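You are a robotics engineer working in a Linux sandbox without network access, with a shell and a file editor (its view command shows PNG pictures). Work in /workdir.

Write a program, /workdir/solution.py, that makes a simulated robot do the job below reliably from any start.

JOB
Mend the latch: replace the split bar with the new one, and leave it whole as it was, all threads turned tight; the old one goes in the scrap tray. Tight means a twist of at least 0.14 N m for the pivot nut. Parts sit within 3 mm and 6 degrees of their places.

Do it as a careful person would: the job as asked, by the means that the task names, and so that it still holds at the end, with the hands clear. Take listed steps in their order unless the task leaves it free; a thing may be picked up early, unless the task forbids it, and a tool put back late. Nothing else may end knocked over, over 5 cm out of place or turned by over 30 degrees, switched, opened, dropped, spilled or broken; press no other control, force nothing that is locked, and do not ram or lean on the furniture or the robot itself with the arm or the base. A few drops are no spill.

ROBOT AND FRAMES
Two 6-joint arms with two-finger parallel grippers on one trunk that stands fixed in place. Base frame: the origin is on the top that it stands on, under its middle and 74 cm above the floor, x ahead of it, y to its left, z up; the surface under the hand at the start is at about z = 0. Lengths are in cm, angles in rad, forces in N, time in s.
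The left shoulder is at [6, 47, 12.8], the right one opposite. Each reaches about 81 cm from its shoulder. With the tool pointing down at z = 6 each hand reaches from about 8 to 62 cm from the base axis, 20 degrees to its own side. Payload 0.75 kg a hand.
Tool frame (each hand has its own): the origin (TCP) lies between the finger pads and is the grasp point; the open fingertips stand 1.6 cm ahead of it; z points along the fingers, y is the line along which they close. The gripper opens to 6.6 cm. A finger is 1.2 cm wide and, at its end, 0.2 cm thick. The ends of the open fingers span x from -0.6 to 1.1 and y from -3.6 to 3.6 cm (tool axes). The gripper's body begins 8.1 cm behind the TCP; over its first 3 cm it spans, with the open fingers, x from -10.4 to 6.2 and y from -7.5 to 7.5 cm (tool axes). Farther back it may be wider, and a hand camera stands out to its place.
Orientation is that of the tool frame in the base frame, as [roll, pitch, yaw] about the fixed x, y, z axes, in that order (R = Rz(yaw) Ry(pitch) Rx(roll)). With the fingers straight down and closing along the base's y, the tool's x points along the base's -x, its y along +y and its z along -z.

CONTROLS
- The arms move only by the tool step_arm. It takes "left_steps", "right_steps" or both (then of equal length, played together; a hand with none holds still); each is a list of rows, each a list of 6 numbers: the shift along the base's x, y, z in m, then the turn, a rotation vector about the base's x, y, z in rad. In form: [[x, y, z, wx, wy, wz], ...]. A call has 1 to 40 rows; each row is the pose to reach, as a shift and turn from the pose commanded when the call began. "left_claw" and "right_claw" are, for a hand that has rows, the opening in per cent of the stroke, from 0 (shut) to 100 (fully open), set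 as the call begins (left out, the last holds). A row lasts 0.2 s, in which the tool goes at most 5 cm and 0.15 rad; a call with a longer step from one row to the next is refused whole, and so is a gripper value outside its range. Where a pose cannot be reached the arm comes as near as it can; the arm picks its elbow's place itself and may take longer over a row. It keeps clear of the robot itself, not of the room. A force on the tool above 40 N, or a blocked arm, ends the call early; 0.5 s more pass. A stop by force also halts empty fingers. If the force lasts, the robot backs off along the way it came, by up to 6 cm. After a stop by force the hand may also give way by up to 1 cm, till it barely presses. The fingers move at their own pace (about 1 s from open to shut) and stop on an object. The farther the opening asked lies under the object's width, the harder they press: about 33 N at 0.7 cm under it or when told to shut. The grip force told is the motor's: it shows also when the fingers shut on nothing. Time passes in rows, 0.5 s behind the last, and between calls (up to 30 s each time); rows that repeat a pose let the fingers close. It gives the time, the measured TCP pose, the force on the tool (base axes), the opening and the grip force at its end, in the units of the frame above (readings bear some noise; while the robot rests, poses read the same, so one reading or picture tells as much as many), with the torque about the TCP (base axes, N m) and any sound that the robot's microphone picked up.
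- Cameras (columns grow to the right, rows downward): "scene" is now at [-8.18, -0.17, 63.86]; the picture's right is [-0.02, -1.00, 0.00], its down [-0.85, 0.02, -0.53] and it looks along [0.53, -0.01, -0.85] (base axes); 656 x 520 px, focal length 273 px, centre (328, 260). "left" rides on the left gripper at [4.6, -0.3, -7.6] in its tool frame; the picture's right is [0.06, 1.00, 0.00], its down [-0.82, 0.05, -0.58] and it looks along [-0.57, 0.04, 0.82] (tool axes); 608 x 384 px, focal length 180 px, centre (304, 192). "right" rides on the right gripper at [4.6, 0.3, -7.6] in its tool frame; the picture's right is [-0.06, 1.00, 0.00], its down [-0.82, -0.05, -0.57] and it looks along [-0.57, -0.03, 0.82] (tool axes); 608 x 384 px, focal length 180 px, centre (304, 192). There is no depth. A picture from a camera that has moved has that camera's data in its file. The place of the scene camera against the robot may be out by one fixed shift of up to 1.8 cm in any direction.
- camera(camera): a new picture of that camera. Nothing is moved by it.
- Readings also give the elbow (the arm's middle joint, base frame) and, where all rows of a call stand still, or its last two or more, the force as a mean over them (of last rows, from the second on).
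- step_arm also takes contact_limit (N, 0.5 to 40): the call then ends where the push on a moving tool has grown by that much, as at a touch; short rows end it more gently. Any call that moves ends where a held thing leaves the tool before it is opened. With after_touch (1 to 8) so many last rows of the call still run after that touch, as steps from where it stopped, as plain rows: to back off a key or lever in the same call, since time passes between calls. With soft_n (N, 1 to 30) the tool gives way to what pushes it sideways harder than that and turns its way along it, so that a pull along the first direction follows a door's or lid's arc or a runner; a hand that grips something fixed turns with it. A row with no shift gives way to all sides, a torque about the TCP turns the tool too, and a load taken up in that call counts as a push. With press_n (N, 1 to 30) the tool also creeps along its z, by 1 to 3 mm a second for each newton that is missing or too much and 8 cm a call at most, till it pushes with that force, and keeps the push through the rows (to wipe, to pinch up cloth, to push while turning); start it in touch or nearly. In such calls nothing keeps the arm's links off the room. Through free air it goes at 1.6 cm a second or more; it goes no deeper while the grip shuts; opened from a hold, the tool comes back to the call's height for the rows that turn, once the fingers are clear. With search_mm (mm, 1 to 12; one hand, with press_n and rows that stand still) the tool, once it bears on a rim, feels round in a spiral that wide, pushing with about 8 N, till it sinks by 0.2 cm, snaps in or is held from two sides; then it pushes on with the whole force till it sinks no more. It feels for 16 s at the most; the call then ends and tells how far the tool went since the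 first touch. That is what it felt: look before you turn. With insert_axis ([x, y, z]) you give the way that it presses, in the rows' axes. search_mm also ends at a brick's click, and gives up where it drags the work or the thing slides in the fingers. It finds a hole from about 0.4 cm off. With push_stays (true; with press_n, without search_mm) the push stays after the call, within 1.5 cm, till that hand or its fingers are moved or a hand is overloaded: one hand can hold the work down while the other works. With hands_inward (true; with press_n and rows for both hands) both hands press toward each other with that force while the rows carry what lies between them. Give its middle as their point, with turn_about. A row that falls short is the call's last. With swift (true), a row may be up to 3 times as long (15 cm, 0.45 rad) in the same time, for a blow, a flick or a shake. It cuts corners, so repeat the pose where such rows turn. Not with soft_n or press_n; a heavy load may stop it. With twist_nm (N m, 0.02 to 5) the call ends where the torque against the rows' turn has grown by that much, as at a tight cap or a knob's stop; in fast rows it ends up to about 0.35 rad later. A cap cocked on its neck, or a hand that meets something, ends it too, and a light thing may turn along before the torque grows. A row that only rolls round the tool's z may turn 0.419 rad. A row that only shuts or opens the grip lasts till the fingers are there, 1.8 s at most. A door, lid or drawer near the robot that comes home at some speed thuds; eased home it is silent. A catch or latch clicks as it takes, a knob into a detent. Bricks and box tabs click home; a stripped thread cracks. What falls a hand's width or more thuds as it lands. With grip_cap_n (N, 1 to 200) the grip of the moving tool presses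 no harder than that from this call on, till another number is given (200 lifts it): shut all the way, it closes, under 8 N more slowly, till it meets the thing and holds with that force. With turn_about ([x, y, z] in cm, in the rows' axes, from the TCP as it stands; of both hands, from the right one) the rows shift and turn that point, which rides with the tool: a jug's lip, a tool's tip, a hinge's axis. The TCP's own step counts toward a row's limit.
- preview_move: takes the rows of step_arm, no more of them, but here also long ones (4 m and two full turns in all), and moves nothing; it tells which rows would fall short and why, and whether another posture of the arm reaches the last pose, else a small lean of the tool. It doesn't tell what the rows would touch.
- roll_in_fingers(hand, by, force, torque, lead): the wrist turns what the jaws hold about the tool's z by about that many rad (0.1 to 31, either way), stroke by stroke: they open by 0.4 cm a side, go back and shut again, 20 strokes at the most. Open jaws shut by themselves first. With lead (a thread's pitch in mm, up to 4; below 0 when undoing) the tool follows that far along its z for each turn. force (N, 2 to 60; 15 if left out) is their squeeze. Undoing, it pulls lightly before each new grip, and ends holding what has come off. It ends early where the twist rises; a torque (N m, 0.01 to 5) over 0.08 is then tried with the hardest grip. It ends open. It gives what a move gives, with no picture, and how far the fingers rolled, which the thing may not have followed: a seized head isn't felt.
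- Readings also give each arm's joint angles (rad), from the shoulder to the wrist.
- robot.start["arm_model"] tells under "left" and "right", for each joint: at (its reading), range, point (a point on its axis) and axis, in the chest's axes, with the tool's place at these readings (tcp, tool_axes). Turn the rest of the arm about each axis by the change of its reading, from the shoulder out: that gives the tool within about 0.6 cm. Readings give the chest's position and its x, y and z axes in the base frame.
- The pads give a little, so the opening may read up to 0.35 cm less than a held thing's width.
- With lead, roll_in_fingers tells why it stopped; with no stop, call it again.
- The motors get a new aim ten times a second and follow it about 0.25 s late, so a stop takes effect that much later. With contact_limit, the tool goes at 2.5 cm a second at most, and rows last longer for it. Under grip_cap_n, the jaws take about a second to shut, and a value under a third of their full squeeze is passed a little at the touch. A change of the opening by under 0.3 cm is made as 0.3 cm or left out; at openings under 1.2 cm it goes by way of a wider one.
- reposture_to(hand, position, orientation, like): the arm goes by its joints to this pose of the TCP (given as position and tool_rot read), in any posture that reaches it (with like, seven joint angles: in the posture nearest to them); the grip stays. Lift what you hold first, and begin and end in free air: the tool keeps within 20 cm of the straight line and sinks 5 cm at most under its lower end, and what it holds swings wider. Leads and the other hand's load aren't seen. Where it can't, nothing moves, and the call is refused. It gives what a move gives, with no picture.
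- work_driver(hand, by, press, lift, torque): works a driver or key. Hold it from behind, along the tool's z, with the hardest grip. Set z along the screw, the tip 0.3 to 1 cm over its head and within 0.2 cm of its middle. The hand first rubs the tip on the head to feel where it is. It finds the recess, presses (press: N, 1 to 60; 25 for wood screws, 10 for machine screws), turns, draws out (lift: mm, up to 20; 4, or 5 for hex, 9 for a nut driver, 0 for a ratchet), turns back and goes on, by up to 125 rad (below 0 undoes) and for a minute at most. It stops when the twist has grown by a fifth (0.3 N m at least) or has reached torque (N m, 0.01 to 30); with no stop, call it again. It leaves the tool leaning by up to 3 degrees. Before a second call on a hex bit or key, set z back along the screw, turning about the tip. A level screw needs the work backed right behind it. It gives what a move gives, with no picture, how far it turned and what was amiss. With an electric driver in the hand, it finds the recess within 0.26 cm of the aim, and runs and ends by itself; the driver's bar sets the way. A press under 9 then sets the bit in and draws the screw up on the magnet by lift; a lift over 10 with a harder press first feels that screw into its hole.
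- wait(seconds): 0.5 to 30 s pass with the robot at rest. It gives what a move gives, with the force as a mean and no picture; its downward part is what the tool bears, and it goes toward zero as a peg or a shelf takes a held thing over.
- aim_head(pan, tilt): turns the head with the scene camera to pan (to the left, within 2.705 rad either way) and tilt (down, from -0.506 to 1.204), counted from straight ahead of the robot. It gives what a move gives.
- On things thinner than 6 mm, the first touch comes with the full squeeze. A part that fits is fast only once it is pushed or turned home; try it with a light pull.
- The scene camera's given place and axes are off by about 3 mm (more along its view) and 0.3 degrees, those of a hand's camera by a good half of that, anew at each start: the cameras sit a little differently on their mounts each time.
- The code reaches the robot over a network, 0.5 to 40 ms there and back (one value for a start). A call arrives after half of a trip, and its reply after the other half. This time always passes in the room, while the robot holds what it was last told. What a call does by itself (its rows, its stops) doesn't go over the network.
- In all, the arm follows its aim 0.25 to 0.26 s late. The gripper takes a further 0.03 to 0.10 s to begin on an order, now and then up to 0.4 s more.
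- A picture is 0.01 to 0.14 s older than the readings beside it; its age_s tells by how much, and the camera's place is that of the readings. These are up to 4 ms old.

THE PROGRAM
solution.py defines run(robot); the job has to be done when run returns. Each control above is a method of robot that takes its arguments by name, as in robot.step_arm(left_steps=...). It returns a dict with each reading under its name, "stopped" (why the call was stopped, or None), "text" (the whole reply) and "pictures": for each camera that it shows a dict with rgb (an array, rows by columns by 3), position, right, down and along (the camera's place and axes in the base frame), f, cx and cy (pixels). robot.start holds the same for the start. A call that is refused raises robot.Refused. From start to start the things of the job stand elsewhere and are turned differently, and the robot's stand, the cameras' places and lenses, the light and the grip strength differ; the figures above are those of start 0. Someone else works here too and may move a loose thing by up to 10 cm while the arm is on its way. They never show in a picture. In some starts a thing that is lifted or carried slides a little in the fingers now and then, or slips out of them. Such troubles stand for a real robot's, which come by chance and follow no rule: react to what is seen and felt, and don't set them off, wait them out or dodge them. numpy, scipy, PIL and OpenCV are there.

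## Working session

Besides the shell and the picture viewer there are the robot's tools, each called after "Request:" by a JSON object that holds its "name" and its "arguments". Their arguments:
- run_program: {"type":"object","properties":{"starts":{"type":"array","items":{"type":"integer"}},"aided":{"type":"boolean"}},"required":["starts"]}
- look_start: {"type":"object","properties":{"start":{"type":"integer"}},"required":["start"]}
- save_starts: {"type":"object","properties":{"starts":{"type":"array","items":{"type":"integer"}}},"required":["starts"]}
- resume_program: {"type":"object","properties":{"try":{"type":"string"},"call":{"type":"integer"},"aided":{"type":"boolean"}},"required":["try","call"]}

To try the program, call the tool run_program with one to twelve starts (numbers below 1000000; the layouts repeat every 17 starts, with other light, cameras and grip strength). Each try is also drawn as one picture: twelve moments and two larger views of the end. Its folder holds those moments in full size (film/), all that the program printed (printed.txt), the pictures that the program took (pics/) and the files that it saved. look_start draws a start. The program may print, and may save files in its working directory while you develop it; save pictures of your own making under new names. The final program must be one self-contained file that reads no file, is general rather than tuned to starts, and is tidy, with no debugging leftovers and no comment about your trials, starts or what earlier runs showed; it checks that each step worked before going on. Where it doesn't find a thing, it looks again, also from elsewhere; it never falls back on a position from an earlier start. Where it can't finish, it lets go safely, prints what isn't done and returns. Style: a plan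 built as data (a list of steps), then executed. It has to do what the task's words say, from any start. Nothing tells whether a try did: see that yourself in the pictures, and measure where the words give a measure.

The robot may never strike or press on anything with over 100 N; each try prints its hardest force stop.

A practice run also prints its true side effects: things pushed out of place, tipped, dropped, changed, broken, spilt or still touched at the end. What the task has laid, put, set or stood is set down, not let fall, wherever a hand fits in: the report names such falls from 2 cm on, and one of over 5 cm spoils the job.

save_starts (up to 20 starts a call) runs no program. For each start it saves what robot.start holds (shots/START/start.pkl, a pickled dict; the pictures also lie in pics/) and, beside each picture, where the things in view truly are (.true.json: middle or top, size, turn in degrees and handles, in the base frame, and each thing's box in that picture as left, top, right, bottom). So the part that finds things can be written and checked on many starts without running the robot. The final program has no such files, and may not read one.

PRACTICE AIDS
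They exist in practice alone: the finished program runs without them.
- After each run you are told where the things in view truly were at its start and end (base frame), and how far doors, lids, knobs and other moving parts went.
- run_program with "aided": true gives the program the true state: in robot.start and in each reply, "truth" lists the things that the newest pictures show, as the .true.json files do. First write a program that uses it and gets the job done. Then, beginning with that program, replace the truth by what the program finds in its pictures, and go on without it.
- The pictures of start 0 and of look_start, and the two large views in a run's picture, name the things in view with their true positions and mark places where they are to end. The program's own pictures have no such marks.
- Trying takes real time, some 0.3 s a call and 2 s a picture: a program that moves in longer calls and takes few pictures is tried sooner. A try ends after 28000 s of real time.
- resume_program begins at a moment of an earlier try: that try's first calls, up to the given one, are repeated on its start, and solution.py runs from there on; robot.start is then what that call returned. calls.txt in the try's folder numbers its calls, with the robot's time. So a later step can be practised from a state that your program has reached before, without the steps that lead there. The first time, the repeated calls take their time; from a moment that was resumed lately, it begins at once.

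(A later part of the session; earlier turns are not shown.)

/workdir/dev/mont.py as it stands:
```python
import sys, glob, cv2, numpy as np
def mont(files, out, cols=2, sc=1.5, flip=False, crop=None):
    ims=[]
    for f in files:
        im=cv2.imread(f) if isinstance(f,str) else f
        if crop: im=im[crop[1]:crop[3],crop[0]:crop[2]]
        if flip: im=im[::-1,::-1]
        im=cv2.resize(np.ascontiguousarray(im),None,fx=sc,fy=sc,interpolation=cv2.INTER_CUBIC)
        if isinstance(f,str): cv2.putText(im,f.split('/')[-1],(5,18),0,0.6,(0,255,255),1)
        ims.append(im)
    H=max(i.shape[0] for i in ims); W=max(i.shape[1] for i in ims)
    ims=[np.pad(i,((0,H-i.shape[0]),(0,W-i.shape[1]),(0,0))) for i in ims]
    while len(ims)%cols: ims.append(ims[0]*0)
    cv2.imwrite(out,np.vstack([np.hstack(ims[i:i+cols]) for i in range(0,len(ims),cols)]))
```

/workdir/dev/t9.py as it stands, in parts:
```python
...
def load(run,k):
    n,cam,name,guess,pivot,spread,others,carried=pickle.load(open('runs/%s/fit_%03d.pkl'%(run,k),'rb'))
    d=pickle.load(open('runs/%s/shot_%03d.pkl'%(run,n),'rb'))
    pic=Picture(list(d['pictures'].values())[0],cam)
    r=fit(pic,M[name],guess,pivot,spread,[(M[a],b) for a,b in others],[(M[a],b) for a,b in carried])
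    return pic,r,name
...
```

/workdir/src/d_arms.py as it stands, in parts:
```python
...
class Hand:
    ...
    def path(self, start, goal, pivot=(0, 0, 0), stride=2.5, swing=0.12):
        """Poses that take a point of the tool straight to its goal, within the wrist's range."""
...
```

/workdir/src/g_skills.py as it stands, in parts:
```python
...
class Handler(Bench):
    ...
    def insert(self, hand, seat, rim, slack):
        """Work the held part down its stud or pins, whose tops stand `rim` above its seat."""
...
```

View /workdir/v/a.png

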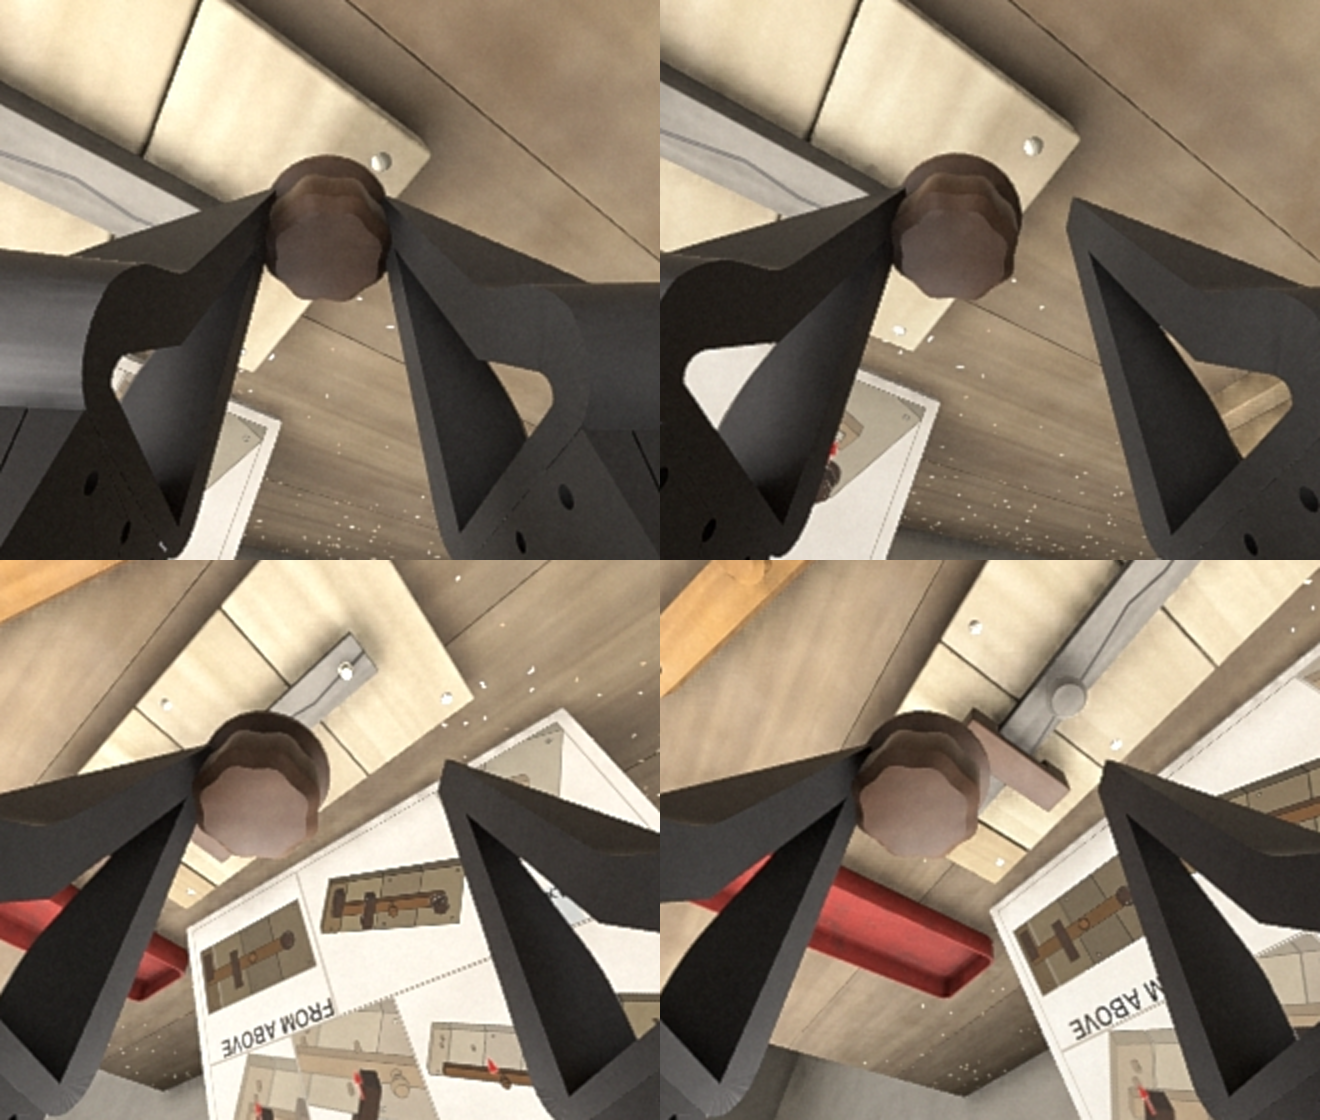

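```bash
cd /workdir && python3 - <<'EOF'
import sys,pickle,glob; sys.path.insert(0,'dev')
from mont import *
ims=[]
for n in (81,90,93,105):
    d=pickle.load(open('runs/024_start6/shot_%03d.pkl'%n,'rb')); k=list(d['pictures'])[0]; P=d['pictures'][k]
    q=np.array([33.9,-4.2,3.8])-P['position']; z=q@P['along']; cx=int(P['cx']+P['f']*(q@P['right'])/z); cy=int(P['cy']+P['f']*(q@P['down'])/z)
    p=np.pad(P['rgb'][...,::-1],((40,40),(40,40),(0,0)))
    c=p[cy:cy+80,cx:cx+80]
    if c.shape[:2]==(80,80): ims.append(c)
mont(ims,'v/a.png',4,4.0)
EOF
```

```text
(no output)
```

View /workdir/v/a.png

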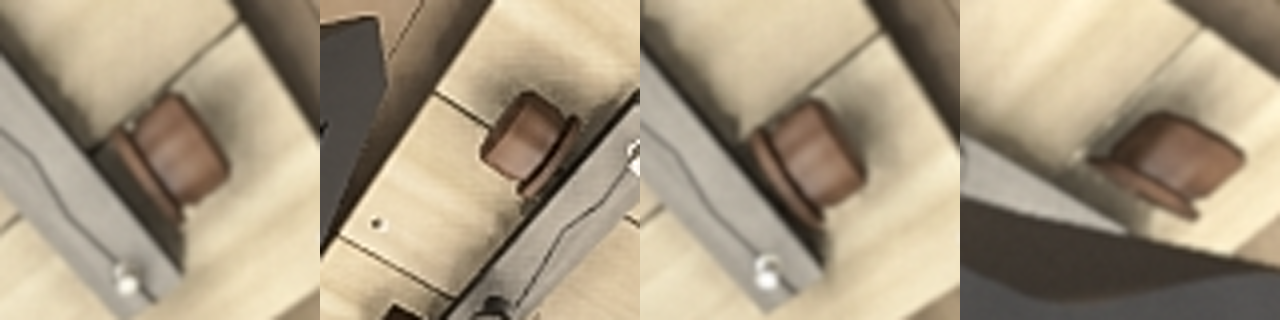

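```bash
cd /workdir && dev/l.py 024_start8 104 126 "split bar" 220; echo; dev/l.py 024_start12 103 142 "split bar" 200
```

```text
#104 camera right split bar[37.7,-9.0,4.2] y-90.0 t0
   fit25 staple sup 0.90 ext 104 at [31.57 -9.48 2.29] yaw 89.5 tilt 0.1
@@@ step 2 pull the staple off and lay it aside OK calls 104 real 135 s
#105 r t171 26x[5.07 5.09 0.02 0.18 0.1 -2.8] {claw: 65.15} p [37.08,-3.84,10.84] r [3.103,0.028,2.016] F [-6.4,-7.7,-0.7] w 4.29
#106 r t172 5x[0.58 0.71 -2.17 0.02 0.01 -0.35] {claw: 65.15} p [37.77,-2.89,9.17] r [3.089,0.004,1.66] F [1.6,1.1,2.6] w 4.29
#107 camera right split bar[37.7,-9.0,4.2] y-90.0 t0
#108 r t174 2x[-0.12 -0.5 -1.69 0 0 -0.01] p [37.57,-3.52,6.53] r [3.098,0.014,1.653] F [3.8,6.3,0.5] w 4.29
#109 r t175 2x[-0.47 0.35 0.67 0.01 -0.01 0.01] p [37.57,-3.51,6.65] r [3.095,0.01,1.653] F [6.7,9.8,-1.0] w 4.29
#110 r t176 2x[-0.03 0.42 1.07 0.02 -0.01 0.01] p [37.47,-3.37,7.26] r [3.087,0.004,1.653] F [0.7,-0.2,-3.5] w 4.29
#111 camera right split bar[37.7,-9.0,4.2] y-90.0 t0
#112 r t179 3x[-0.25 -0.27 -4.94 -0.02 0.02 0.01] {'contact_limit': 20} p [37.33,-3.3,4.35] r [3.087,-0.002,1.658] F [0.6,1.1,1.6] w 4.29
#113 r t180 2x[0 -0.18 -0.67 -0.01 0 0.] p [37.29,-3.34,3.73] r [3.087,-0.002,1.665] F [3.1,3.3,6.8] w 4.29
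#114 r t181 1x[0 0 0 0 0 0.] {claw: 0.0} p [37.38,-3.41,3.75] r [3.082,0.003,1.67] F [-0.1,-3.7,3.8] w 2.7
#115 camera right split bar[37.6,-9.0,4.2] y-90.0 t0
   fit29 old bar sup 0.75 ext 81 at [36.92 -8.37 2.12] yaw -0.3 tilt 0.3
   fit30 old bar sup 0.74 ext 81 at [36.92 -8.4 2.1] yaw -0.3 tilt 0.2
#116 r t184 7x[1.06 -0.16 0.06 0 0 0.09] p [38.01,-3.46,3.73] r [3.09,0.009,1.757] F [-4.0,-5.9,4.2] w 2.7
#117 camera right split bar[38.7,-9.0,4.2] y-85.0 t0
   fit32 old bar sup 0.79 ext 89 at [37.95 -8.41 2.11] yaw 4.5 tilt 0.3
   fit33 old bar sup 0.80 ext 90 at [37.95 -8.41 2.11] yaw 4.5 tilt 0.3
#118 r t186 2x[0.07 -0.06 -0.12 -0.01 0 0.02] p [38.13,-3.45,3.74] r [3.087,0.009,1.773] F [-1.3,-0.6,5.2] w 2.7
#119 camera right split bar[38.8,-9.0,4.2] y-84.0 t0
   fit35 old bar sup 0.79 ext 89 at [38.12 -8.41 2.11] yaw 5.4 tilt 0.1
   fit36 old bar sup 0.79 ext 90 at [38.12 -8.41 2.11] yaw 5.4 tilt 0.1
#120 r t189 10x[0.07 0.1 6.11 0.02 -0.01 -0.] p [37.92,-3.43,6.21] r [3.11,0.023,1.773] F [0.7,3.1,-21.3] w 2.75
#121 camera right split bar[38.4,-8.4,7.4] y-86.0 t12
   fit38 old bar sup 0.81 ext 112 at [37.71 -8.23 5.4] yaw 3.7 tilt 11.4
   fit39 old bar sup 0.81 ext 112 at [37.73 -8.26 5.38] yaw 3.7 tilt 11.5
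#122 r t191 3x[-0.21 -0.73 2.11 0.19 0.03 0.01] p [37.97,-3.7,6.17] r [3.117,-0.093,1.766] F [-3.3,-4.5,-3.9] w 2.75 ['stops so far: 1,the hardest at 40 N','stopped in row 3 : the force on the tool passed its limit at 40
#123 r t194 33x[-6.01 -32.78 3.88 -0.04 0.04 1.52] p [36.34,-13.8,8.59] r [3.121,-0.082,1.766] F [0.2,0.4,1.4] w 0.0 ['stops so far: 1,the hardest at 40 N','stopped in row 7 : the held thing left the tool
Mishap: the old bar slipped out of the right hand
#124 r t196 1x[0 0 0 0 0 0.] {claw: 65.15} p [36.4,-13.73,8.61] r [3.117,-0.086,1.766] F [2.5,1.6,0.8] w 4.32 ['stops so far: 1,the hardest at 40 N']
#125 r t196 2x[0.25 0.19 2.61 0.01 -0.01 -0.01] p [36.41,-13.76,10.23] r [3.135,-0.073,1.761] F [-0.2,-0.5,-3.3] w 4.32 ['stops so far: 1,the hardest at 40 N']
#126 r t202 23x[3.88 -1.24 8.81 -0.13 -0.15 2.23] {claw: 100.0} p [40.27,-14.52,20.07] r [-3.121,0.017,-2.288] F [-7.8,-5.5,-3.5] w 6.61 ['stops so far: 1,the hardest at 40 N']

#103 camera right split bar[37.8,-3.9,4.2] y-90.0 t0
   fit27 staple sup 0.98 ext 97 at [31.62 -4.55 2.29] yaw 89.5 tilt 0.1
@@@ step 2 pull the staple off and lay it aside OK calls 103 real 139 s
#104 r t172 17x[-7.76 -31.71 14. 0.1 -0.03 -1.58] p [25.24,-35.9,25.31] r [-3.088,0.084,-3.096] F [2.7,2.7,1.8] w 3.88
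#105 l t175 17x[12.8 -29.06 -16.85 0.09 0.03 -1.57] {claw: 65.15} p [37.86,6.6,8.87] r [3.114,-0.045,1.56] F [-0.7,2.5,1.0] w 4.28
#106 camera left split bar[37.8,-3.9,4.2] y-90.0 t0
#107 l t177 2x[-0.09 0.38 -1.23 -0.03 0.02 0.] p [37.48,6.71,6.99] r [3.136,-0.024,1.548] F [3.3,-6.7,0.1] w 4.28
#108 l t178 2x[0.36 -0.29 0.64 -0.01 -0.01 0.01] p [37.65,6.6,7.47] r [3.131,-0.024,1.557] F [-5.0,5.3,-2.0] w 4.28
#109 camera left split bar[37.8,-3.9,4.2] y-90.0 t0
#110 l t181 3x[-0.29 0.45 -4.98 0.02 0.02 -0.01] {'contact_limit': 20} p [37.59,6.82,3.73] r [3.138,-0.026,1.552] F [0.0,-2.0,8.5] w 4.25
#111 l t182 2x[-0.02 -0.83 0.54 -0.01 -0.02 -0.] p [37.68,6.72,3.71] r [3.131,-0.024,1.557] F [-6.5,8.1,3.5] w 4.25
#112 l t183 2x[-0.02 -0.27 0.27 -0.01 0 -0.01] p [37.84,6.46,3.72] r [3.126,-0.021,1.557] F [-5.4,7.9,0.6] w 4.28
#113 l t184 1x[0 0 0 0 0 0.] {claw: 0.0} p [37.87,6.35,3.72] r [3.126,-0.014,1.555] F [1.6,0.6,3.8] w 2.71
#114 camera left split bar[37.7,-4.0,4.2] y-90.0 t0
   fit31 old bar sup 0.85 ext 97 at [36.97 -3.57 2.13] yaw 0.1 tilt 0.4
#115 l t187 6x[0.17 0.04 0.06 0 0 0.11] p [38.02,6.35,3.77] r [3.121,-0.016,1.646] F [-2.9,6.7,-0.5] w 2.71
#116 camera left split bar[38.7,-3.9,4.2] y-85.0 t0
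   fit33 old bar sup 0.89 ext 103 at [38.04 -3.52 2.15] yaw 5.3 tilt 0.5
#117 l t190 10x[0.03 -0.04 5.56 -0.01 -0.01 -0.] p [37.9,6.37,7.7] r [3.135,-0.03,1.651] F [0.3,0.2,-4.2] w 2.71
#118 camera left split bar[38.6,-3.9,8.0] y-85.0 t1
   fit35 old bar sup 0.93 ext 108 at [37.88 -3.44 5.96] yaw 5.4 tilt 1.1
#119 l t196 18x[-23.28 -12.42 -0.24 0 0.02 -0.09] p [14.73,-6.19,8.95] r [3.13,-0.009,1.557] F [-1.7,10.7,-2.2] w 2.71
#120 camera left split bar[14.3,-16.5,9.5] y-90.0 t1
   fit36 board sup 0.72 ext 65 at [36.95 8.46 0.42] yaw 0.3 tilt 0.9
   fit37 board sup 0.75 ext 65 at [36.13 8.64 1.06] yaw 0.4 tilt 0.3
   fit38 old bar sup 0.86 ext 102 at [13.88 -16.12 7.26] yaw -0.3 tilt 0.7
#121 l t198 3x[-0.18 0.37 -4.51 0.01 -0.01 0.01] p [14.64,-6.1,4.85] r [3.112,-0.009,1.568] F [0.0,-1.5,1.7] w 2.71
#122 l t200 10x[0.13 -0.06 -4.13 0.01 0 -0.01] {'contact_limit': 8} p [14.61,-6.24,1.41] r [3.114,-0.009,1.564] F [-0.9,4.8,-0.5] w 2.71 ["stopped in row 10 : the force on the tool changed by as much 
#123 l t201 1x[0 0 0 0 0 0.] {claw: 65.15} p [14.66,-6.2,1.42] r [3.112,-0.01,1.564] F [-0.5,2.3,0.2] w 4.31
#124 l t203 4x[-0.03 -0.21 5.8 -0.02 0 -0.] p [14.59,-6.25,5.92] r [3.117,-0.021,1.567] F [0.3,-0.2,-3.8] w 4.31
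#125 camera left split bar[14.3,-16.5,2.0] y-89.0 t0
   fit39 board sup 0.75 ext 48 at [36.92 8.41 -0.03] yaw -0.0 tilt 0.2
   fit41 old bar sup 0.96 ext 117 at [13.88 -16.15 -0.22] yaw 0.4 tilt 0.1
#126 l t208 18x[9.75 42.26 18.6 -0.06 0 1.57] p [24.38,35.13,26.67] r [3.133,0.061,3.123] F [2.8,-3.4,3.0] w 4.31
#127 r t212 17x[-10.34 18.39 -19.28 -0.14 0.1 1.57] {claw: 65.15} p [15.17,-17.67,6.02] r [-3.077,-0.063,-1.534] F [0.2,0.2,2.6] w 4.28
#128 camera right split bar[14.3,-16.5,2.0] y-89.0 t0
   fit44 old bar sup 0.76 ext 99 at [13.78 -16.28 -0.12] yaw 1.0 tilt 0.2
   fit45 old bar sup 0.78 ext 99 at [13.77 -16.38 -0.06] yaw 1.0 tilt 0.8
   fit46 old bar sup 0.74 ext 98 at [13.78 -16.18 -0.1] yaw 1.0 tilt 0.2
   fit47 old bar sup 0.67 ext 96 at [13.73 -13.79 -0.04] yaw -179.0 tilt 0.5
   fit48 old bar sup 0.53 ext 82 at [13.66 -9.56 -0.17] yaw 1.0 tilt 0.4
   fit49 old bar sup 0.55 ext 90 at [13.68 -11.1 0.04] yaw 1.0 tilt 0.6
   fit50 old bar sup 0.52 ext 84 at [13.67 -9.91 -0.14] yaw -179.0 tilt 0.3
   fit51 old bar sup 0.62 ext 94 at [13.69 -11.44 0.07] yaw -179.0 tilt 0.9
   fit52 old bar sup 0.00 ext 0 at [-2.2 1. 0.] yaw 180.0 tilt 0.0
   fit53 old bar sup 0.00 ext 0 at [-2.2 1. 0.] yaw -0.0 tilt 0.0
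#129 r t217 2x[0.14 -0.35 -2.25 0.02 0 0.02] p [15.03,-17.91,3.78] r [-3.077,-0.043,-1.51] F [-0.5,0.6,3.3] w 4.28
#130 r t218 2x[-0.22 0.67 0.96 0.03 -0.01 0.02] p [14.86,-17.95,3.99] r [-3.079,-0.045,-1.496] F [1.2,-0.1,-3.9] w 4.28
#131 r t218 2x[0.35 0.29 0.21 0.01 0 -0.02] p [14.9,-17.54,4.23] r [-3.077,-0.033,-1.496] F [0.7,0.9,-2.5] w 4.28
#132 camera right split bar[14.3,-16.5,2.0] y-89.0 t0
   fit56 old bar sup 0.82 ext 103 at [13.78 -16.25 0.01] yaw 0.7 tilt 0.3
   fit57 old bar sup 0.82 ext 102 at [13.77 -16.29 0.05] yaw 0.7 tilt 0.6
#133 r t222 3x[-0.01 -0.78 -4.41 -0.02 0.01 0.] {'contact_limit': 20} p [14.87,-17.77,1.25] r [-3.077,-0.025,-1.5] F [-0.1,-2.1,2.9] w 4.27 ["stopped in row 3 : the force on the tool changed by as muc
Mishap: the fingers met something on their way to the old bar
#134 r t223 5x[0.03 0.22 9.14 0.02 0 0.] p [14.9,-17.47,9.79] r [-3.075,-0.031,-1.501] F [-0.4,0.1,-2.7] w 4.28
#135 r t225 4x[0.07 -0.39 -3.75 -0.02 0 -0.] {claw: 65.15} p [15.12,-17.57,7.05] r [-3.072,-0.023,-1.49] F [0.5,1.1,2.6] w 4.28
#136 camera right split bar[14.3,-16.5,2.0] y-89.0 t0
   fit59 old bar sup 0.76 ext 95 at [13.62 -16.25 -0.05] yaw 0.4 tilt 0.5
   fit60 old bar sup 0.76 ext 94 at [13.61 -16.24 -0.1] yaw 0.4 tilt 0.8
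   fit61 old bar sup 0.53 ext 86 at [13.58 -10.8 -0.06] yaw 0.4 tilt 0.6
   fit62 old bar sup 0.58 ext 86 at [13.59 -12.57 0.04] yaw 0.4 tilt 1.2
   fit63 old bar sup 0.60 ext 89 at [13.58 -11.25 -0.08] yaw -179.6 tilt 0.5
   fit64 old bar sup 0.63 ext 92 at [13.59 -13.06 0.] yaw -179.6 tilt 0.8
   fit65 old bar sup 0.64 ext 91 at [13.62 -16.44 -0.06] yaw -179.6 tilt 1.2
   fit66 old bar sup 0.80 ext 98 at [13.61 -16.74 -0.02] yaw 0.4 tilt 2.0
   fit67 old bar sup 0.44 ext 53 at [13.54 -4.44 -0.07] yaw -179.6 tilt 0.3
   fit68 old bar sup 0.49 ext 62 at [13.54 -5.35 -0.12] yaw 0.4 tilt 0.2
#137 r t230 3x[0.09 -0.23 -2.7 -0.01 0.02 -0.02] p [15.06,-17.81,4.37] r [-3.084,-0.028,-1.506] F [0.2,0.1,2.2] w 4.28
#138 camera right split bar[14.3,-16.5,2.0] y-89.0 t0
   fit71 old bar sup 0.82 ext 102 at [13.74 -16.24 -0.01] yaw 0.4 tilt 0.3
   fit72 old bar sup 0.82 ext 102 at [13.73 -16.25 0.] yaw 0.4 tilt 0.6
#139 r t233 3x[-0.25 -0.07 -3.68 0 -0.01 0.01] {'contact_limit': 20} p [15.07,-18.05,1.24] r [-3.082,-0.022,-1.512] F [0.2,-1.2,2.7] w 4.27 ["stopped in row 3 : the force on the tool changed by as muc
Mishap: the fingers met something on their way to the old bar
#140 r t234 5x[0.03 0.22 9.19 0.02 0 0.] p [14.97,-18.29,9.94] r [-3.079,-0.024,-1.51] F [-0.5,-0.5,-3.5] w 4.28
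#141 r t236 4x[-0.33 0.08 -3.98 -0.03 0 0.01] {claw: 65.15} p [14.82,-17.8,6.98] r [-3.079,-0.022,-1.494] F [1.7,0.9,2.1] w 4.28
#142 camera right split bar[14.3,-16.5,2.0] y-89.0 t0
   fit74 old bar sup 0.78 ext 96 at [13.65 -16.27 -0.08] yaw 0.4 tilt 0.4
   fit75 old bar sup 0.79 ext 97 at [13.61 -16.72 -0.06] yaw 0.5 tilt 2.7
   fit76 old bar sup 0.73 ext 92 at [13.65 -15.76 -0.22] yaw 0.3 tilt 0.6
   fit77 old bar sup 0.71 ext 95 at [13.65 -13.61 -0.1] yaw -179.6 tilt 0.8
   fit78 old bar sup 0.44 ext 72 at [13.6 -8.06 -0.09] yaw 0.4 tilt 0.4
   fit79 old bar sup 0.55 ext 75 at [13.59 -8.26 0.31] yaw 0.4 tilt 2.2
   fit80 old bar sup 0.48 ext 74 at [13.61 -8.42 -0.21] yaw -179.6 tilt 0.4
   fit81 old bar sup 0.61 ext 91 at [13.62 -11.27 0.05] yaw -179.6 tilt 1.2
   fit82 old bar sup 0.29 ext 24 at [25.69 48.09 0.4] yaw 90.3 tilt 0.4
   fit83 old bar sup 0.31 ext 23 at [25.37 48.85 1.12] yaw -89.7 tilt 0.6
```

```bash
cd /workdir && dev/l.py 024_start9 196 292 "staple" 170 | grep -v "^ *fit.* new bar" | cut -c1-170
```

```text
#196 camera left staple[32.1,4.9,3.6] y180.0 t0
@@@ step 4 set the new bar on the stud OK calls 196 real 343 s
#197 l t312 7x[-5.87 -11.55 1.92 0 0.01 -0.04] {claw: 59.09} p [31.98,5.06,11.62] r [-3.101,0.064,1.643] F [-3.1,7.5,-0.5] w 3.93
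#198 camera left staple[32.1,4.9,3.6] y180.0 t0
   fit115 staple sup 0.94 ext 89 at [31.36 4.84 2.29] yaw -89.7 tilt 0.0
#199 l t314 3x[-0.11 0.66 -3.02 0.02 0.03 -0.01] p [32.15,5.46,9.09] r [-3.073,0.052,1.642] F [0.8,-1.0,2.7] w 3.93
#200 l t315 2x[-0.59 -0.26 -0.05 0.01 0 -0.] p [31.74,5.42,8.93] r [-3.075,0.04,1.632] F [-2.1,2.7,1.5] w 3.93
#201 l t316 2x[0.03 -0.56 0.45 -0.02 -0.01 -0.] p [31.62,5.09,9.13] r [-3.072,0.052,1.637] F [-2.4,3.9,-0.2] w 3.93
#202 camera left staple[32.1,4.9,3.6] y180.0 t0
   fit117 staple sup 0.86 ext 91 at [31.39 4.81 2.26] yaw -89.8 tilt 0.1
#203 l t319 3x[-0.12 0.4 -3.96 0.02 0 -0.01] {'contact_limit': 20} p [31.73,5.13,5.67] r [-3.079,0.049,1.635] F [0.4,-0.7,2.6] w 3.93
#204 l t320 1x[0 0 0 0 0 0.] {claw: 0.0} p [31.74,5.15,5.64] r [-3.08,0.049,1.635] F [0.3,-0.3,5.6] w 2.3
#205 l t322 7x[0.26 -0.39 4.77 -0.03 -0.02 0.01] p [31.69,5.05,8.66] r [-3.073,0.044,1.628] F [0.5,-0.5,-3.6] w 2.3
#206 camera left staple[31.9,4.9,6.6] y179.0 t1
   fit119 staple sup 0.91 ext 97 at [31.11 4.7 5.24] yaw -90.2 tilt 1.6
#207 l t326 16x[6.5 -2.24 -0.62 0.07 0.09 1.58] p [37.92,2.48,9.05] r [-3.117,-0.033,-3.075] F [-7.8,8.7,-2.7] w 2.3
#208 camera left staple[38.2,2.3,7.0] y-89.0 t2
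#209 camera left staple[38.2,2.3,7.0] y-89.0 t2
   fit123 staple sup 0.88 ext 95 at [37.46 2.31 5.72] yaw 1.4 tilt 1.3
#210 l t328 2x[0.11 -0.32 -0.73 -0.03 -0.01 -0.02] p [38.18,1.95,8.31] r [-3.088,-0.022,-3.084] F [2.1,-4.2,1.0] w 2.3
#211 camera left staple[38.4,1.7,6.3] y-90.0 t2
   fit125 staple sup 0.88 ext 95 at [37.71 1.68 4.96] yaw 0.7 tilt 0.5
#212 l t331 9x[-0.19 0.32 -2.28 0.02 0.02 -0.01] p [38.03,2.23,6.71] r [-3.098,-0.033,-3.086] F [0.7,-1.4,1.4] w 2.3
#213 l t334 9x[0.03 -0.02 0.56 0 -0.01 -0.] p [38.17,2.31,7.11] r [-3.096,-0.026,-3.095] F [0.8,-1.2,1.7] w 2.3
#214 l t336 9x[-0.11 -0.1 0.16 0 0 0.] p [37.97,2.18,7.24] r [-3.095,-0.028,-3.088] F [-0.9,0.1,2.8] w 2.3
#215 l t337 2x[0 0 -0.25 0 0 0.] p [37.98,2.14,7.05] r [-3.095,-0.03,-3.088] F [-1.1,0.4,2.0] w 2.3
#216 l t338 2x[0 0 -0.25 0 0 0.] p [38.01,2.21,6.64] r [-3.096,-0.03,-3.086] F [2.4,-1.8,1.3] w 2.3
#217 l t339 2x[0 0 -0.25 0 0 0.] p [38.01,2.24,6.45] r [-3.096,-0.03,-3.086] F [0.7,-1.6,2.1] w 2.3
#218 l t340 2x[0 0 -0.25 0 0 0.] p [38.01,2.23,6.3] r [-3.094,-0.028,-3.086] F [1.4,-1.2,1.7] w 2.3
#219 l t341 2x[0 0 -0.25 0 0 0.] p [38.03,2.25,6.01] r [-3.094,-0.028,-3.084] F [2.2,-2.1,1.5] w 2.3
#220 l t342 2x[0 0 -0.25 0 0 0.] p [38.03,2.27,5.76] r [-3.092,-0.028,-3.084] F [1.8,-1.7,2.2] w 2.3
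#221 l t342 2x[0 0 -0.25 0 0 0.] p [38.04,2.27,5.72] r [-3.091,-0.026,-3.084] F [2.2,-3.5,4.6] w 2.3
#222 l t343 2x[0 0 -0.25 0 0 0.] p [38.05,2.25,5.71] r [-3.091,-0.026,-3.084] F [3.2,-4.5,8.9] w 2.3
#223 camera left staple[38.3,2.0,3.7] y-90.0 t2
   fit127 staple sup 0.68 ext 75 at [37.61 1.99 2.37] yaw 0.4 tilt 1.1
   fit128 staple sup 0.77 ext 78 at [37.76 1.96 2.72] yaw -0.4 tilt 7.3
#224 l t345 1x[0 0 0 0 0 0.] {claw: 59.09} p [38.02,2.29,5.36] r [-3.093,-0.028,-3.085] F [2.1,-2.3,5.2] w 3.89
#225 l t346 3x[0.28 -0.27 4.63 -0.02 -0.02 0.01] p [38.02,2.3,8.03] r [-3.1,-0.032,-3.087] F [0.4,-1.4,-3.0] w 3.89
#226 camera left staple[38.3,2.0,3.7] y-90.0 t0
   fit130 staple sup 0.81 ext 83 at [37.58 1.96 2.24] yaw 0.2 tilt 0.1
   fit131 staple sup 0.88 ext 99 at [37.53 1.96 2.34] yaw 0.2 tilt 1.8
#227 l t348 1x[0 0 0 0 0 0.] {claw: 0.0} p [38.11,2.35,8.29] r [-3.101,-0.028,-3.084] F [-1.9,0.6,-3.6] w 0.0
#228 l t349 2x[-0.13 -0.3 -2.14 0 0.05 -0.01] p [37.94,1.93,7.31] r [-3.091,-0.061,-3.093] F [-6.8,8.2,-1.9] w 0.0
#229 l t352 15x[0 0 0 0 0 0.] {'press_n': 24,'insert_axis': [0,0,-1]} p [38.11,1.6,6.71] r [-3.053,-0.04,-3.098] F [-2.4,3.3,26.4] w 0.0
#230 l t355 8x[0 0 0 0 0 0.] {'press_n': 1,'insert_axis': [0,0,-1]} p [38.07,1.77,6.8] r [-3.074,-0.054,-3.1] F [-6.2,7.6,3.7] w 0.0
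#231 l t356 3x[0.07 0.16 3.88 0 0 0.02] p [37.96,2.12,8.86] r [-3.096,-0.066,-3.082] F [-2.3,2.5,-3.1] w 0.0
#232 l t357 2x[-0.07 0.15 -3.13 0.02 0.01 -0.01] p [38.07,2.0,7.32] r [-3.095,-0.065,-3.08] F [0.9,-0.4,2.8] w 0.0
#233 l t360 15x[0 0 0 0 0 0.] {'press_n': 30,'insert_axis': [0,0,-1]} p [38.07,1.84,6.71] r [-3.065,-0.045,-3.087] F [-4.5,7.2,31.0] w 0.0
#234 l t362 8x[0 0 0 0 0 0.] {'press_n': 1,'insert_axis': [0,0,-1]} p [38.02,2.03,6.79] r [-3.089,-0.061,-3.089] F [-6.2,7.2,3.7] w 0.0
#235 l t363 3x[0.12 -0.1 3.89 -0.02 -0.01 0.01] p [38.13,1.98,9.73] r [-3.094,-0.061,-3.087] F [-6.0,6.6,-1.5] w 0.0
#236 l t365 3x[2.48 -0.08 -3.18 0 0.01 -0.01] p [40.67,2.02,6.79] r [-3.098,-0.066,-3.075] F [-8.2,9.6,-0.5] w 0.0
#237 l t366 2x[-0.56 -0.18 0.78 -0.01 -0.01 -0.02] p [40.65,2.0,6.8] r [-3.096,-0.066,-3.091] F [8.6,-9.5,2.3] w 0.0
#238 l t366 2x[-0.05 0.03 0.56 0 -0.01 0.01] p [40.48,2.09,6.81] r [-3.095,-0.066,-3.091] F [9.8,-11.7,0.1] w 0.0
#239 l t367 2x[0.15 -0.12 0.65 -0.01 -0.01 0.] p [40.4,2.0,7.35] r [-3.098,-0.063,-3.093] F [-0.3,1.5,-2.8] w 0.0
#240 l t371 15x[0 0 0 0 0 0.] {'press_n': 30,'insert_axis': [0,0,-1]} p [40.52,1.74,6.7] r [-3.044,-0.026,-3.1] F [-5.1,7.2,33.0] w 0.0
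#241 l t373 8x[0 0 0 0 0 0.] {'press_n': 1,'insert_axis': [0,0,-1]} p [40.55,1.85,6.79] r [-3.065,-0.038,-3.101] F [-5.2,8.0,3.1] w 0.0
#242 l t374 3x[0 0.13 2.67 0.02 0.03 0.02] p [40.38,1.93,8.73] r [-3.105,-0.071,-3.077] F [-7.3,9.2,-2.5] w 0.0
#243 l t375 3x[-5.26 -0.22 -1.32 -0.02 -0.01 -0.01] p [35.16,1.59,6.7] r [-3.093,-0.066,-3.093] F [6.7,-10.5,1.0] w 0.0
#244 l t376 2x[0.47 0.44 0.65 0 -0.01 -0.] p [35.3,1.98,7.11] r [-3.1,-0.07,-3.086] F [6.4,-8.3,-0.8] w 0.0
#245 l t377 2x[0.29 0.01 0.25 -0.01 -0.01 -0.] p [35.49,1.95,7.44] r [-3.091,-0.063,-3.086] F [4.3,-7.6,-0.8] w 0.0
#246 l t380 15x[0 0 0 0 0 0.] {'press_n': 30,'insert_axis': [0,0,-1]} p [35.64,1.77,6.68] r [-3.039,-0.03,-3.094] F [-5.7,8.3,32.6] w 0.0
#247 l t383 8x[0 0 0 0 0 0.] {'press_n': 1,'insert_axis': [0,0,-1]} p [35.55,1.92,6.69] r [-3.063,-0.044,-3.098] F [-4.7,6.4,2.6] w 0.0
#248 l t384 3x[0.05 0.06 2.77 0.03 0.02 0.02] p [35.52,2.07,9.08] r [-3.098,-0.063,-3.082] F [-6.5,9.1,-0.8] w 0.0
Mishap: the staple does not snap home
#249 l t385 2x[0.06 0 2.9 -0.01 -0.01 0.01] p [35.69,2.19,10.55] r [-3.106,-0.063,-3.074] F [-0.2,-0.2,-1.5] w 0.0
#250 l t386 4x[2.57 0.01 -0.24 0 0.01 -0.02] {claw: 59.09} p [38.59,2.27,11.4] r [-3.093,-0.061,-3.077] F [-1.3,0.5,0.3] w 3.91
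#251 camera left staple[38.3,2.0,3.7] y-90.0 t0
#252 l t387 2x[-0.5 -0.26 -1.72 -0.01 -0.01 -0.03] p [38.33,2.06,8.7] r [-3.089,-0.065,-3.094] F [7.0,-10.4,0.6] w 3.91
#253 l t388 2x[-0.18 -0.01 0.38 0 0 -0.01] p [38.13,1.94,8.99] r [-3.086,-0.063,-3.109] F [8.7,-10.1,0.4] w 3.91
#254 camera left staple[38.3,2.0,3.7] y-90.0 t0
#255 l t391 3x[-0.14 0.03 -4.65 0.02 0.01 0.01] {'contact_limit': 20} p [37.83,2.08,5.75] r [-3.087,-0.057,-3.103] F [2.3,-2.1,0.4] w 3.91
#256 l t392 2x[0.5 0.09 -0.18 0 0 0.01] p [37.84,2.05,5.46] r [-3.1,-0.065,-3.103] F [-7.9,8.9,-1.1] w 3.91
#257 l t393 2x[0.16 0.11 0.91 -0.02 -0.01 0.01] p [37.97,2.0,5.43] r [-3.094,-0.061,-3.096] F [5.5,-8.4,0.2] w 3.91
#258 l t394 1x[0 0 0 0 0 0.] {claw: 0.0} p [38.03,2.15,5.45] r [-3.096,-0.068,-3.093] F [3.8,-6.3,-0.5] w 2.3
#259 l t396 7x[0.16 -0.21 3.75 -0.01 -0.01 0.] p [38.19,1.9,8.58] r [-3.093,-0.066,-3.093] F [-1.0,-0.2,-3.2] w 2.3
#260 camera left staple[38.5,1.7,6.8] y-90.0 t1
   fit135 staple sup 0.85 ext 80 at [37.77 1.68 5.48] yaw 0.9 tilt 0.1
#261 l t398 3x[-0.17 0.2 0.12 -0.01 0 -0.02] p [38.21,1.93,9.06] r [-3.082,-0.059,-3.101] F [7.9,-11.3,0.9] w 2.3
#262 camera left staple[38.5,1.7,7.3] y-90.0 t0
#263 camera left staple[38.5,1.7,7.3] y-90.0 t0
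   fit139 staple sup 0.80 ext 75 at [37.81 1.66 5.98] yaw 0.5 tilt 0.6
   fit140 staple sup 0.82 ext 76 at [37.81 1.66 5.97] yaw 0.5 tilt 0.7
#264 l t400 2x[-0.22 0.25 -1.33 0.01 0.01 -0.] p [37.93,2.28,7.75] r [-3.087,-0.061,-3.107] F [7.7,-10.7,-0.9] w 2.3
#265 camera left staple[38.3,2.1,6.0] y-91.0 t1
   fit142 staple sup 0.79 ext 87 at [37.58 2.08 4.64] yaw 0.0 tilt 0.8
   fit143 staple sup 0.80 ext 89 at [37.56 2.09 4.67] yaw -0.0 tilt 1.2
#266 l t403 9x[-0.15 0.17 -1.87 0.02 0 0.] p [37.71,2.3,7.3] r [-3.08,-0.046,-3.103] F [-1.6,2.3,0.8] w 2.3
#267 l t406 9x[0.17 -0.11 -0.31 0.01 0 0.] p [37.92,2.21,7.16] r [-3.082,-0.045,-3.103] F [0.8,-0.9,1.4] w 2.3
#268 l t406 2x[0 0 -0.25 0 0 0.] p [37.92,2.2,6.93] r [-3.084,-0.047,-3.103] F [0.1,-1.1,2.9] w 2.3
#269 l t407 2x[0 0 -0.25 0 0 0.] p [37.93,2.22,6.62] r [-3.084,-0.047,-3.103] F [0.3,-1.2,1.3] w 2.3
#270 l t408 2x[0 0 -0.25 0 0 0.] p [37.94,2.23,6.39] r [-3.082,-0.045,-3.101] F [0.4,-1.7,1.0] w 2.3
#271 l t409 2x[0 0 -0.25 0 0 0.] p [37.92,2.2,6.01] r [-3.086,-0.049,-3.101] F [-3.3,3.8,1.1] w 2.3
#272 l t410 2x[0 0 -0.25 0 0 0.] p [37.93,2.19,5.88] r [-3.088,-0.051,-3.101] F [0.9,-1.3,3.8] w 2.3
#273 l t411 2x[0 0 -0.25 0 0 0.] p [37.99,2.2,5.65] r [-3.088,-0.049,-3.102] F [0.7,-1.4,4.1] w 2.3
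#274 l t412 2x[0 0 -0.25 0 0 0.] p [37.97,2.21,5.42] r [-3.088,-0.047,-3.102] F [0.7,-1.1,3.1] w 2.3
#275 l t413 2x[0 0 -0.25 0 0 0.] p [37.97,2.21,5.39] r [-3.086,-0.048,-3.1] F [0.5,-2.9,8.4] w 2.3
#276 l t414 2x[0 0 -0.25 0 0 0.] p [37.97,2.21,5.38] r [-3.086,-0.048,-3.1] F [2.2,-2.7,11.1] w 2.3
#277 camera left staple[38.3,2.0,3.7] y-91.0 t1
   fit146 staple sup 0.77 ext 98 at [37.71 1.93 2.66] yaw -0.6 tilt 4.8
   fit147 staple sup 0.77 ext 78 at [37.76 1.95 2.64] yaw -0.6 tilt 5.8
#278 l t416 1x[0 0 0 0 0 0.] {claw: 59.09} p [37.9,1.74,5.43] r [-3.069,-0.039,-3.105] F [1.2,-4.8,7.9] w 3.84
#279 l t417 3x[0.27 -0.27 4.64 -0.02 -0.02 0.01] p [38.02,2.08,7.73] r [-3.091,-0.052,-3.105] F [0.9,0.6,-2.5] w 3.89
#280 camera left staple[38.3,2.0,3.7] y-90.0 t0
   fit149 staple sup 0.80 ext 83 at [37.62 1.9 2.22] yaw 0.3 tilt 0.1
   fit150 staple sup 0.85 ext 97 at [37.57 1.9 2.3] yaw 0.3 tilt 1.8
#281 l t419 1x[0 0 0 0 0 0.] {claw: 0.0} p [38.1,2.04,7.84] r [-3.089,-0.049,-3.103] F [1.8,-2.3,-1.3] w 0.0
#282 l t422 15x[0 0 0 0 0 0.] {'press_n': 24,'insert_axis': [0,0,-1]} p [38.23,1.85,6.7] r [-3.042,-0.021,-3.1] F [-4.6,6.4,26.1] w 0.0
#283 l t425 8x[0 0 0 0 0 0.] {'press_n': 1,'insert_axis': [0,0,-1]} p [38.15,1.94,6.78] r [-3.058,-0.031,-3.102] F [-6.1,7.9,3.6] w 0.0
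#284 l t426 3x[-0.06 0.04 2.75 0.03 0.03 0.02] p [38.08,2.09,8.96] r [-3.107,-0.065,-3.082] F [-7.4,9.8,-2.3] w 0.0
#285 l t427 2x[-0.07 0 -1.26 -0.02 -0.01 -0.01] p [38.07,1.95,6.8] r [-3.095,-0.061,-3.08] F [5.9,-9.5,0.5] w 0.0
#286 l t428 2x[0.48 0.06 0.98 -0.01 -0.01 -0.] p [38.39,2.19,7.26] r [-3.095,-0.064,-3.079] F [0.2,-0.6,-2.8] w 0.0
#287 l t428 2x[-0.39 -0.15 0.06 0 0 -0.01] p [38.49,2.06,7.63] r [-3.082,-0.056,-3.08] F [7.9,-11.2,0.5] w 0.0
#288 l t429 2x[-0.45 -0.01 -0.2 0.01 0.01 -0.01] p [38.04,2.16,7.46] r [-3.093,-0.058,-3.091] F [3.3,-4.2,-0.7] w 0.0
#289 l t433 15x[0 0 0 0 0 0.] {'press_n': 30,'insert_axis': [0,0,-1]} p [38.06,2.04,6.65] r [-3.052,-0.028,-3.1] F [-5.1,9.8,32.5] w 0.0 ['heard: snap']
#290 l t435 8x[0 0 0 0 0 0.] {'press_n': 1,'insert_axis': [0,0,-1]} p [38.04,2.12,6.67] r [-3.072,-0.04,-3.103] F [-5.1,7.6,4.3] w 0.0
#291 l t436 3x[0 -0.17 2.87 0.02 0.02 0.02] p [37.87,1.94,9.03] r [-3.096,-0.07,-3.084] F [-7.0,9.5,-1.6] w 0.0
#292 l t437 1x[0 0 0 0 0 0.] {claw: 59.09} p [37.89,1.96,9.03] r [-3.098,-0.07,-3.077] F [-5.1,8.7,-2.1] w 3.91
```

```bash
cd /workdir && for r in runs/02[34]_*; do echo "== $r"; grep -hE "heard: snap|'press_n': (2|3)[0-9]" $r/log.txt | sed -E "s/ +/ /g; s/t[0-9]+ //; s/, 'insert_axis[^}]*\}//; s/ T \[[^]]*\]//; s/15x\[[^]]*\]//" | cut -c1-150; done | head -90
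```

```text
== runs/023_start10
== runs/023_start11
== runs/023_start4
== runs/023_start5
== runs/023_start6
== runs/023_start7
== runs/023_start8
== runs/023_start9
== runs/024_start10
#198 r  {'press_n': 24 p [38.1, -12.96, 6.47] r [3.098, 0.028, 3.128] F [-5.2, -5.9, 23.9] w 0.0 ['heard: snap']
== runs/024_start12
== runs/024_start13
#234 l  {'press_n': 24 p [38.04, 2.23, 6.87] r [-3.056, -0.028, 3.105] F [-4.1, 5.9, 26.5] w 0.0 
#238 l  {'press_n': 30 p [38.04, 2.17, 6.87] r [-3.069, -0.044, 3.11] F [-4.3, 6.0, 32.8] w 0.0 
#242 l  {'press_n': 30 p [40.68, 2.07, 6.84] r [-3.061, -0.037, 3.103] F [-2.4, 4.8, 33.6] w 0.0 
#247 l  {'press_n': 30 p [35.34, 2.11, 6.83] r [-3.051, -0.026, 3.105] F [-5.1, 8.2, 32.2] w 0.0 
#282 l  {'press_n': 24 p [37.95, 2.3, 6.8] r [-3.079, -0.047, 3.109] F [-3.2, 5.6, 27.2] w 0.0 ['heard: snap']
== runs/024_start14
#226 l  {'press_n': 24 p [38.34, 2.1, 6.6] r [-3.11, -0.009, -3.108] F [-4.0, 5.5, 25.5] w 0.0 ['heard: snap']
== runs/024_start15
#211 l  {'press_n': 24 p [38.19, 0.81, 6.74] r [-3.053, 0.023, -3.093] F [-2.6, 4.2, 26.9] w 0.0 
#215 l  {'press_n': 30 p [38.12, 1.31, 6.77] r [-3.053, 0.028, -3.1] F [-5.9, 7.8, 32.3] w 0.0 
#221 l  {'press_n': 30 p [40.45, 1.13, 6.78] r [-3.042, 0.024, -3.102] F [-4.7, 6.8, 34.9] w 0.0 
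#226 l  {'press_n': 30 p [35.56, 1.19, 6.73] r [-3.042, 0.026, -3.091] F [-6.0, 8.3, 32.8] w 0.0 ['heard: snap']
== runs/024_start16
#275 r  {'press_n': 24 p [38.32, -17.33, 6.72] r [3.061, 0.004, -3.121] F [-6.1, -4.0, 25.0] w 0.0 
#279 r  {'press_n': 30 p [38.14, -17.48, 6.71] r [3.068, 0.002, -3.119] F [-7.1, -6.8, 33.7] w 0.0 
#283 r  {'press_n': 30 p [40.95, -17.33, 6.7] r [3.06, 0.012, -3.13] F [-7.5, -5.9, 32.9] w 0.0 
#287 r  {'press_n': 30 p [35.49, -17.45, 6.72] r [3.053, 0.019, -3.124] F [-5.3, -8.2, 31.3] w 0.0 
#319 r  {'press_n': 24 p [38.4, -17.65, 6.65] r [3.07, 0.0, -3.129] F [-6.2, -5.4, 26.1] w 0.0 ['heard: snap']
== runs/024_start17
#232 l  {'press_n': 24 p [37.94, 1.25, 6.61] r [-3.101, 0.079, 3.098] F [-3.8, 4.8, 25.8] w 0.0 
#236 l  {'press_n': 30 p [37.91, 1.22, 6.52] r [-3.124, 0.071, 3.091] F [-3.5, 6.3, 32.2] w 0.0 ['heard: snap']
== runs/024_start18
#235 l  {'press_n': 24 p [38.14, 1.17, 6.65] r [-3.07, 0.032, -3.117] F [-2.2, 5.0, 25.7] w 0.0 
#240 l  {'press_n': 30 p [37.98, 0.95, 6.62] r [-3.068, 0.033, -3.122] F [-4.5, 6.5, 32.7] w 0.0 
#245 l  {'press_n': 30 p [40.51, 0.69, 6.62] r [-3.063, 0.04, -3.129] F [-4.6, 6.6, 32.6] w 0.0 
#251 l  {'press_n': 30 p [35.52, 1.2, 6.59] r [-3.053, 0.044, -3.115] F [-6.2, 9.1, 31.8] w 0.0 ['heard: snap']
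== runs/024_start19
#212 l  {'press_n': 24 p [37.92, 1.27, 6.44] r [-3.105, 0.072, -3.138] F [-4.1, 5.7, 25.9] w 0.0 ['heard: snap']
== runs/024_start6
== runs/024_start8
== runs/024_start9
#229 l  {'press_n': 24 p [38.11, 1.6, 6.71] r [-3.053, -0.04, -3.098] F [-2.4, 3.3, 26.4] w 0.0 
#233 l  {'press_n': 30 p [38.07, 1.84, 6.71] r [-3.065, -0.045, -3.087] F [-4.5, 7.2, 31.0] w 0.0 
#240 l  {'press_n': 30 p [40.52, 1.74, 6.7] r [-3.044, -0.026, -3.1] F [-5.1, 7.2, 33.0] w 0.0 
#246 l  {'press_n': 30 p [35.64, 1.77, 6.68] r [-3.039, -0.03, -3.094] F [-5.7, 8.3, 32.6] w 0.0 
#282 l  {'press_n': 24 p [38.23, 1.85, 6.7] r [-3.042, -0.021, -3.1] F [-4.6, 6.4, 26.1] w 0.0 
#289 l  {'press_n': 30 p [38.06, 2.04, 6.65] r [-3.052, -0.028, -3.1] F [-5.1, 9.8, 32.5] w 0.0 ['heard: snap']grep: runs/023_start10/log.txt: No such file or directory
grep: runs/023_start11/log.txt: No such file or directory
grep: runs/023_start4/log.txt: No such file or directory
grep: runs/023_start5/log.txt: No such file or directory
grep: runs/023_start6/log.txt: No such file or directory
grep: runs/023_start7/log.txt: No such file or directory
grep: runs/023_start8/log.txt: No such file or directory
grep: runs/023_start9/log.txt: No such file or directory
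```

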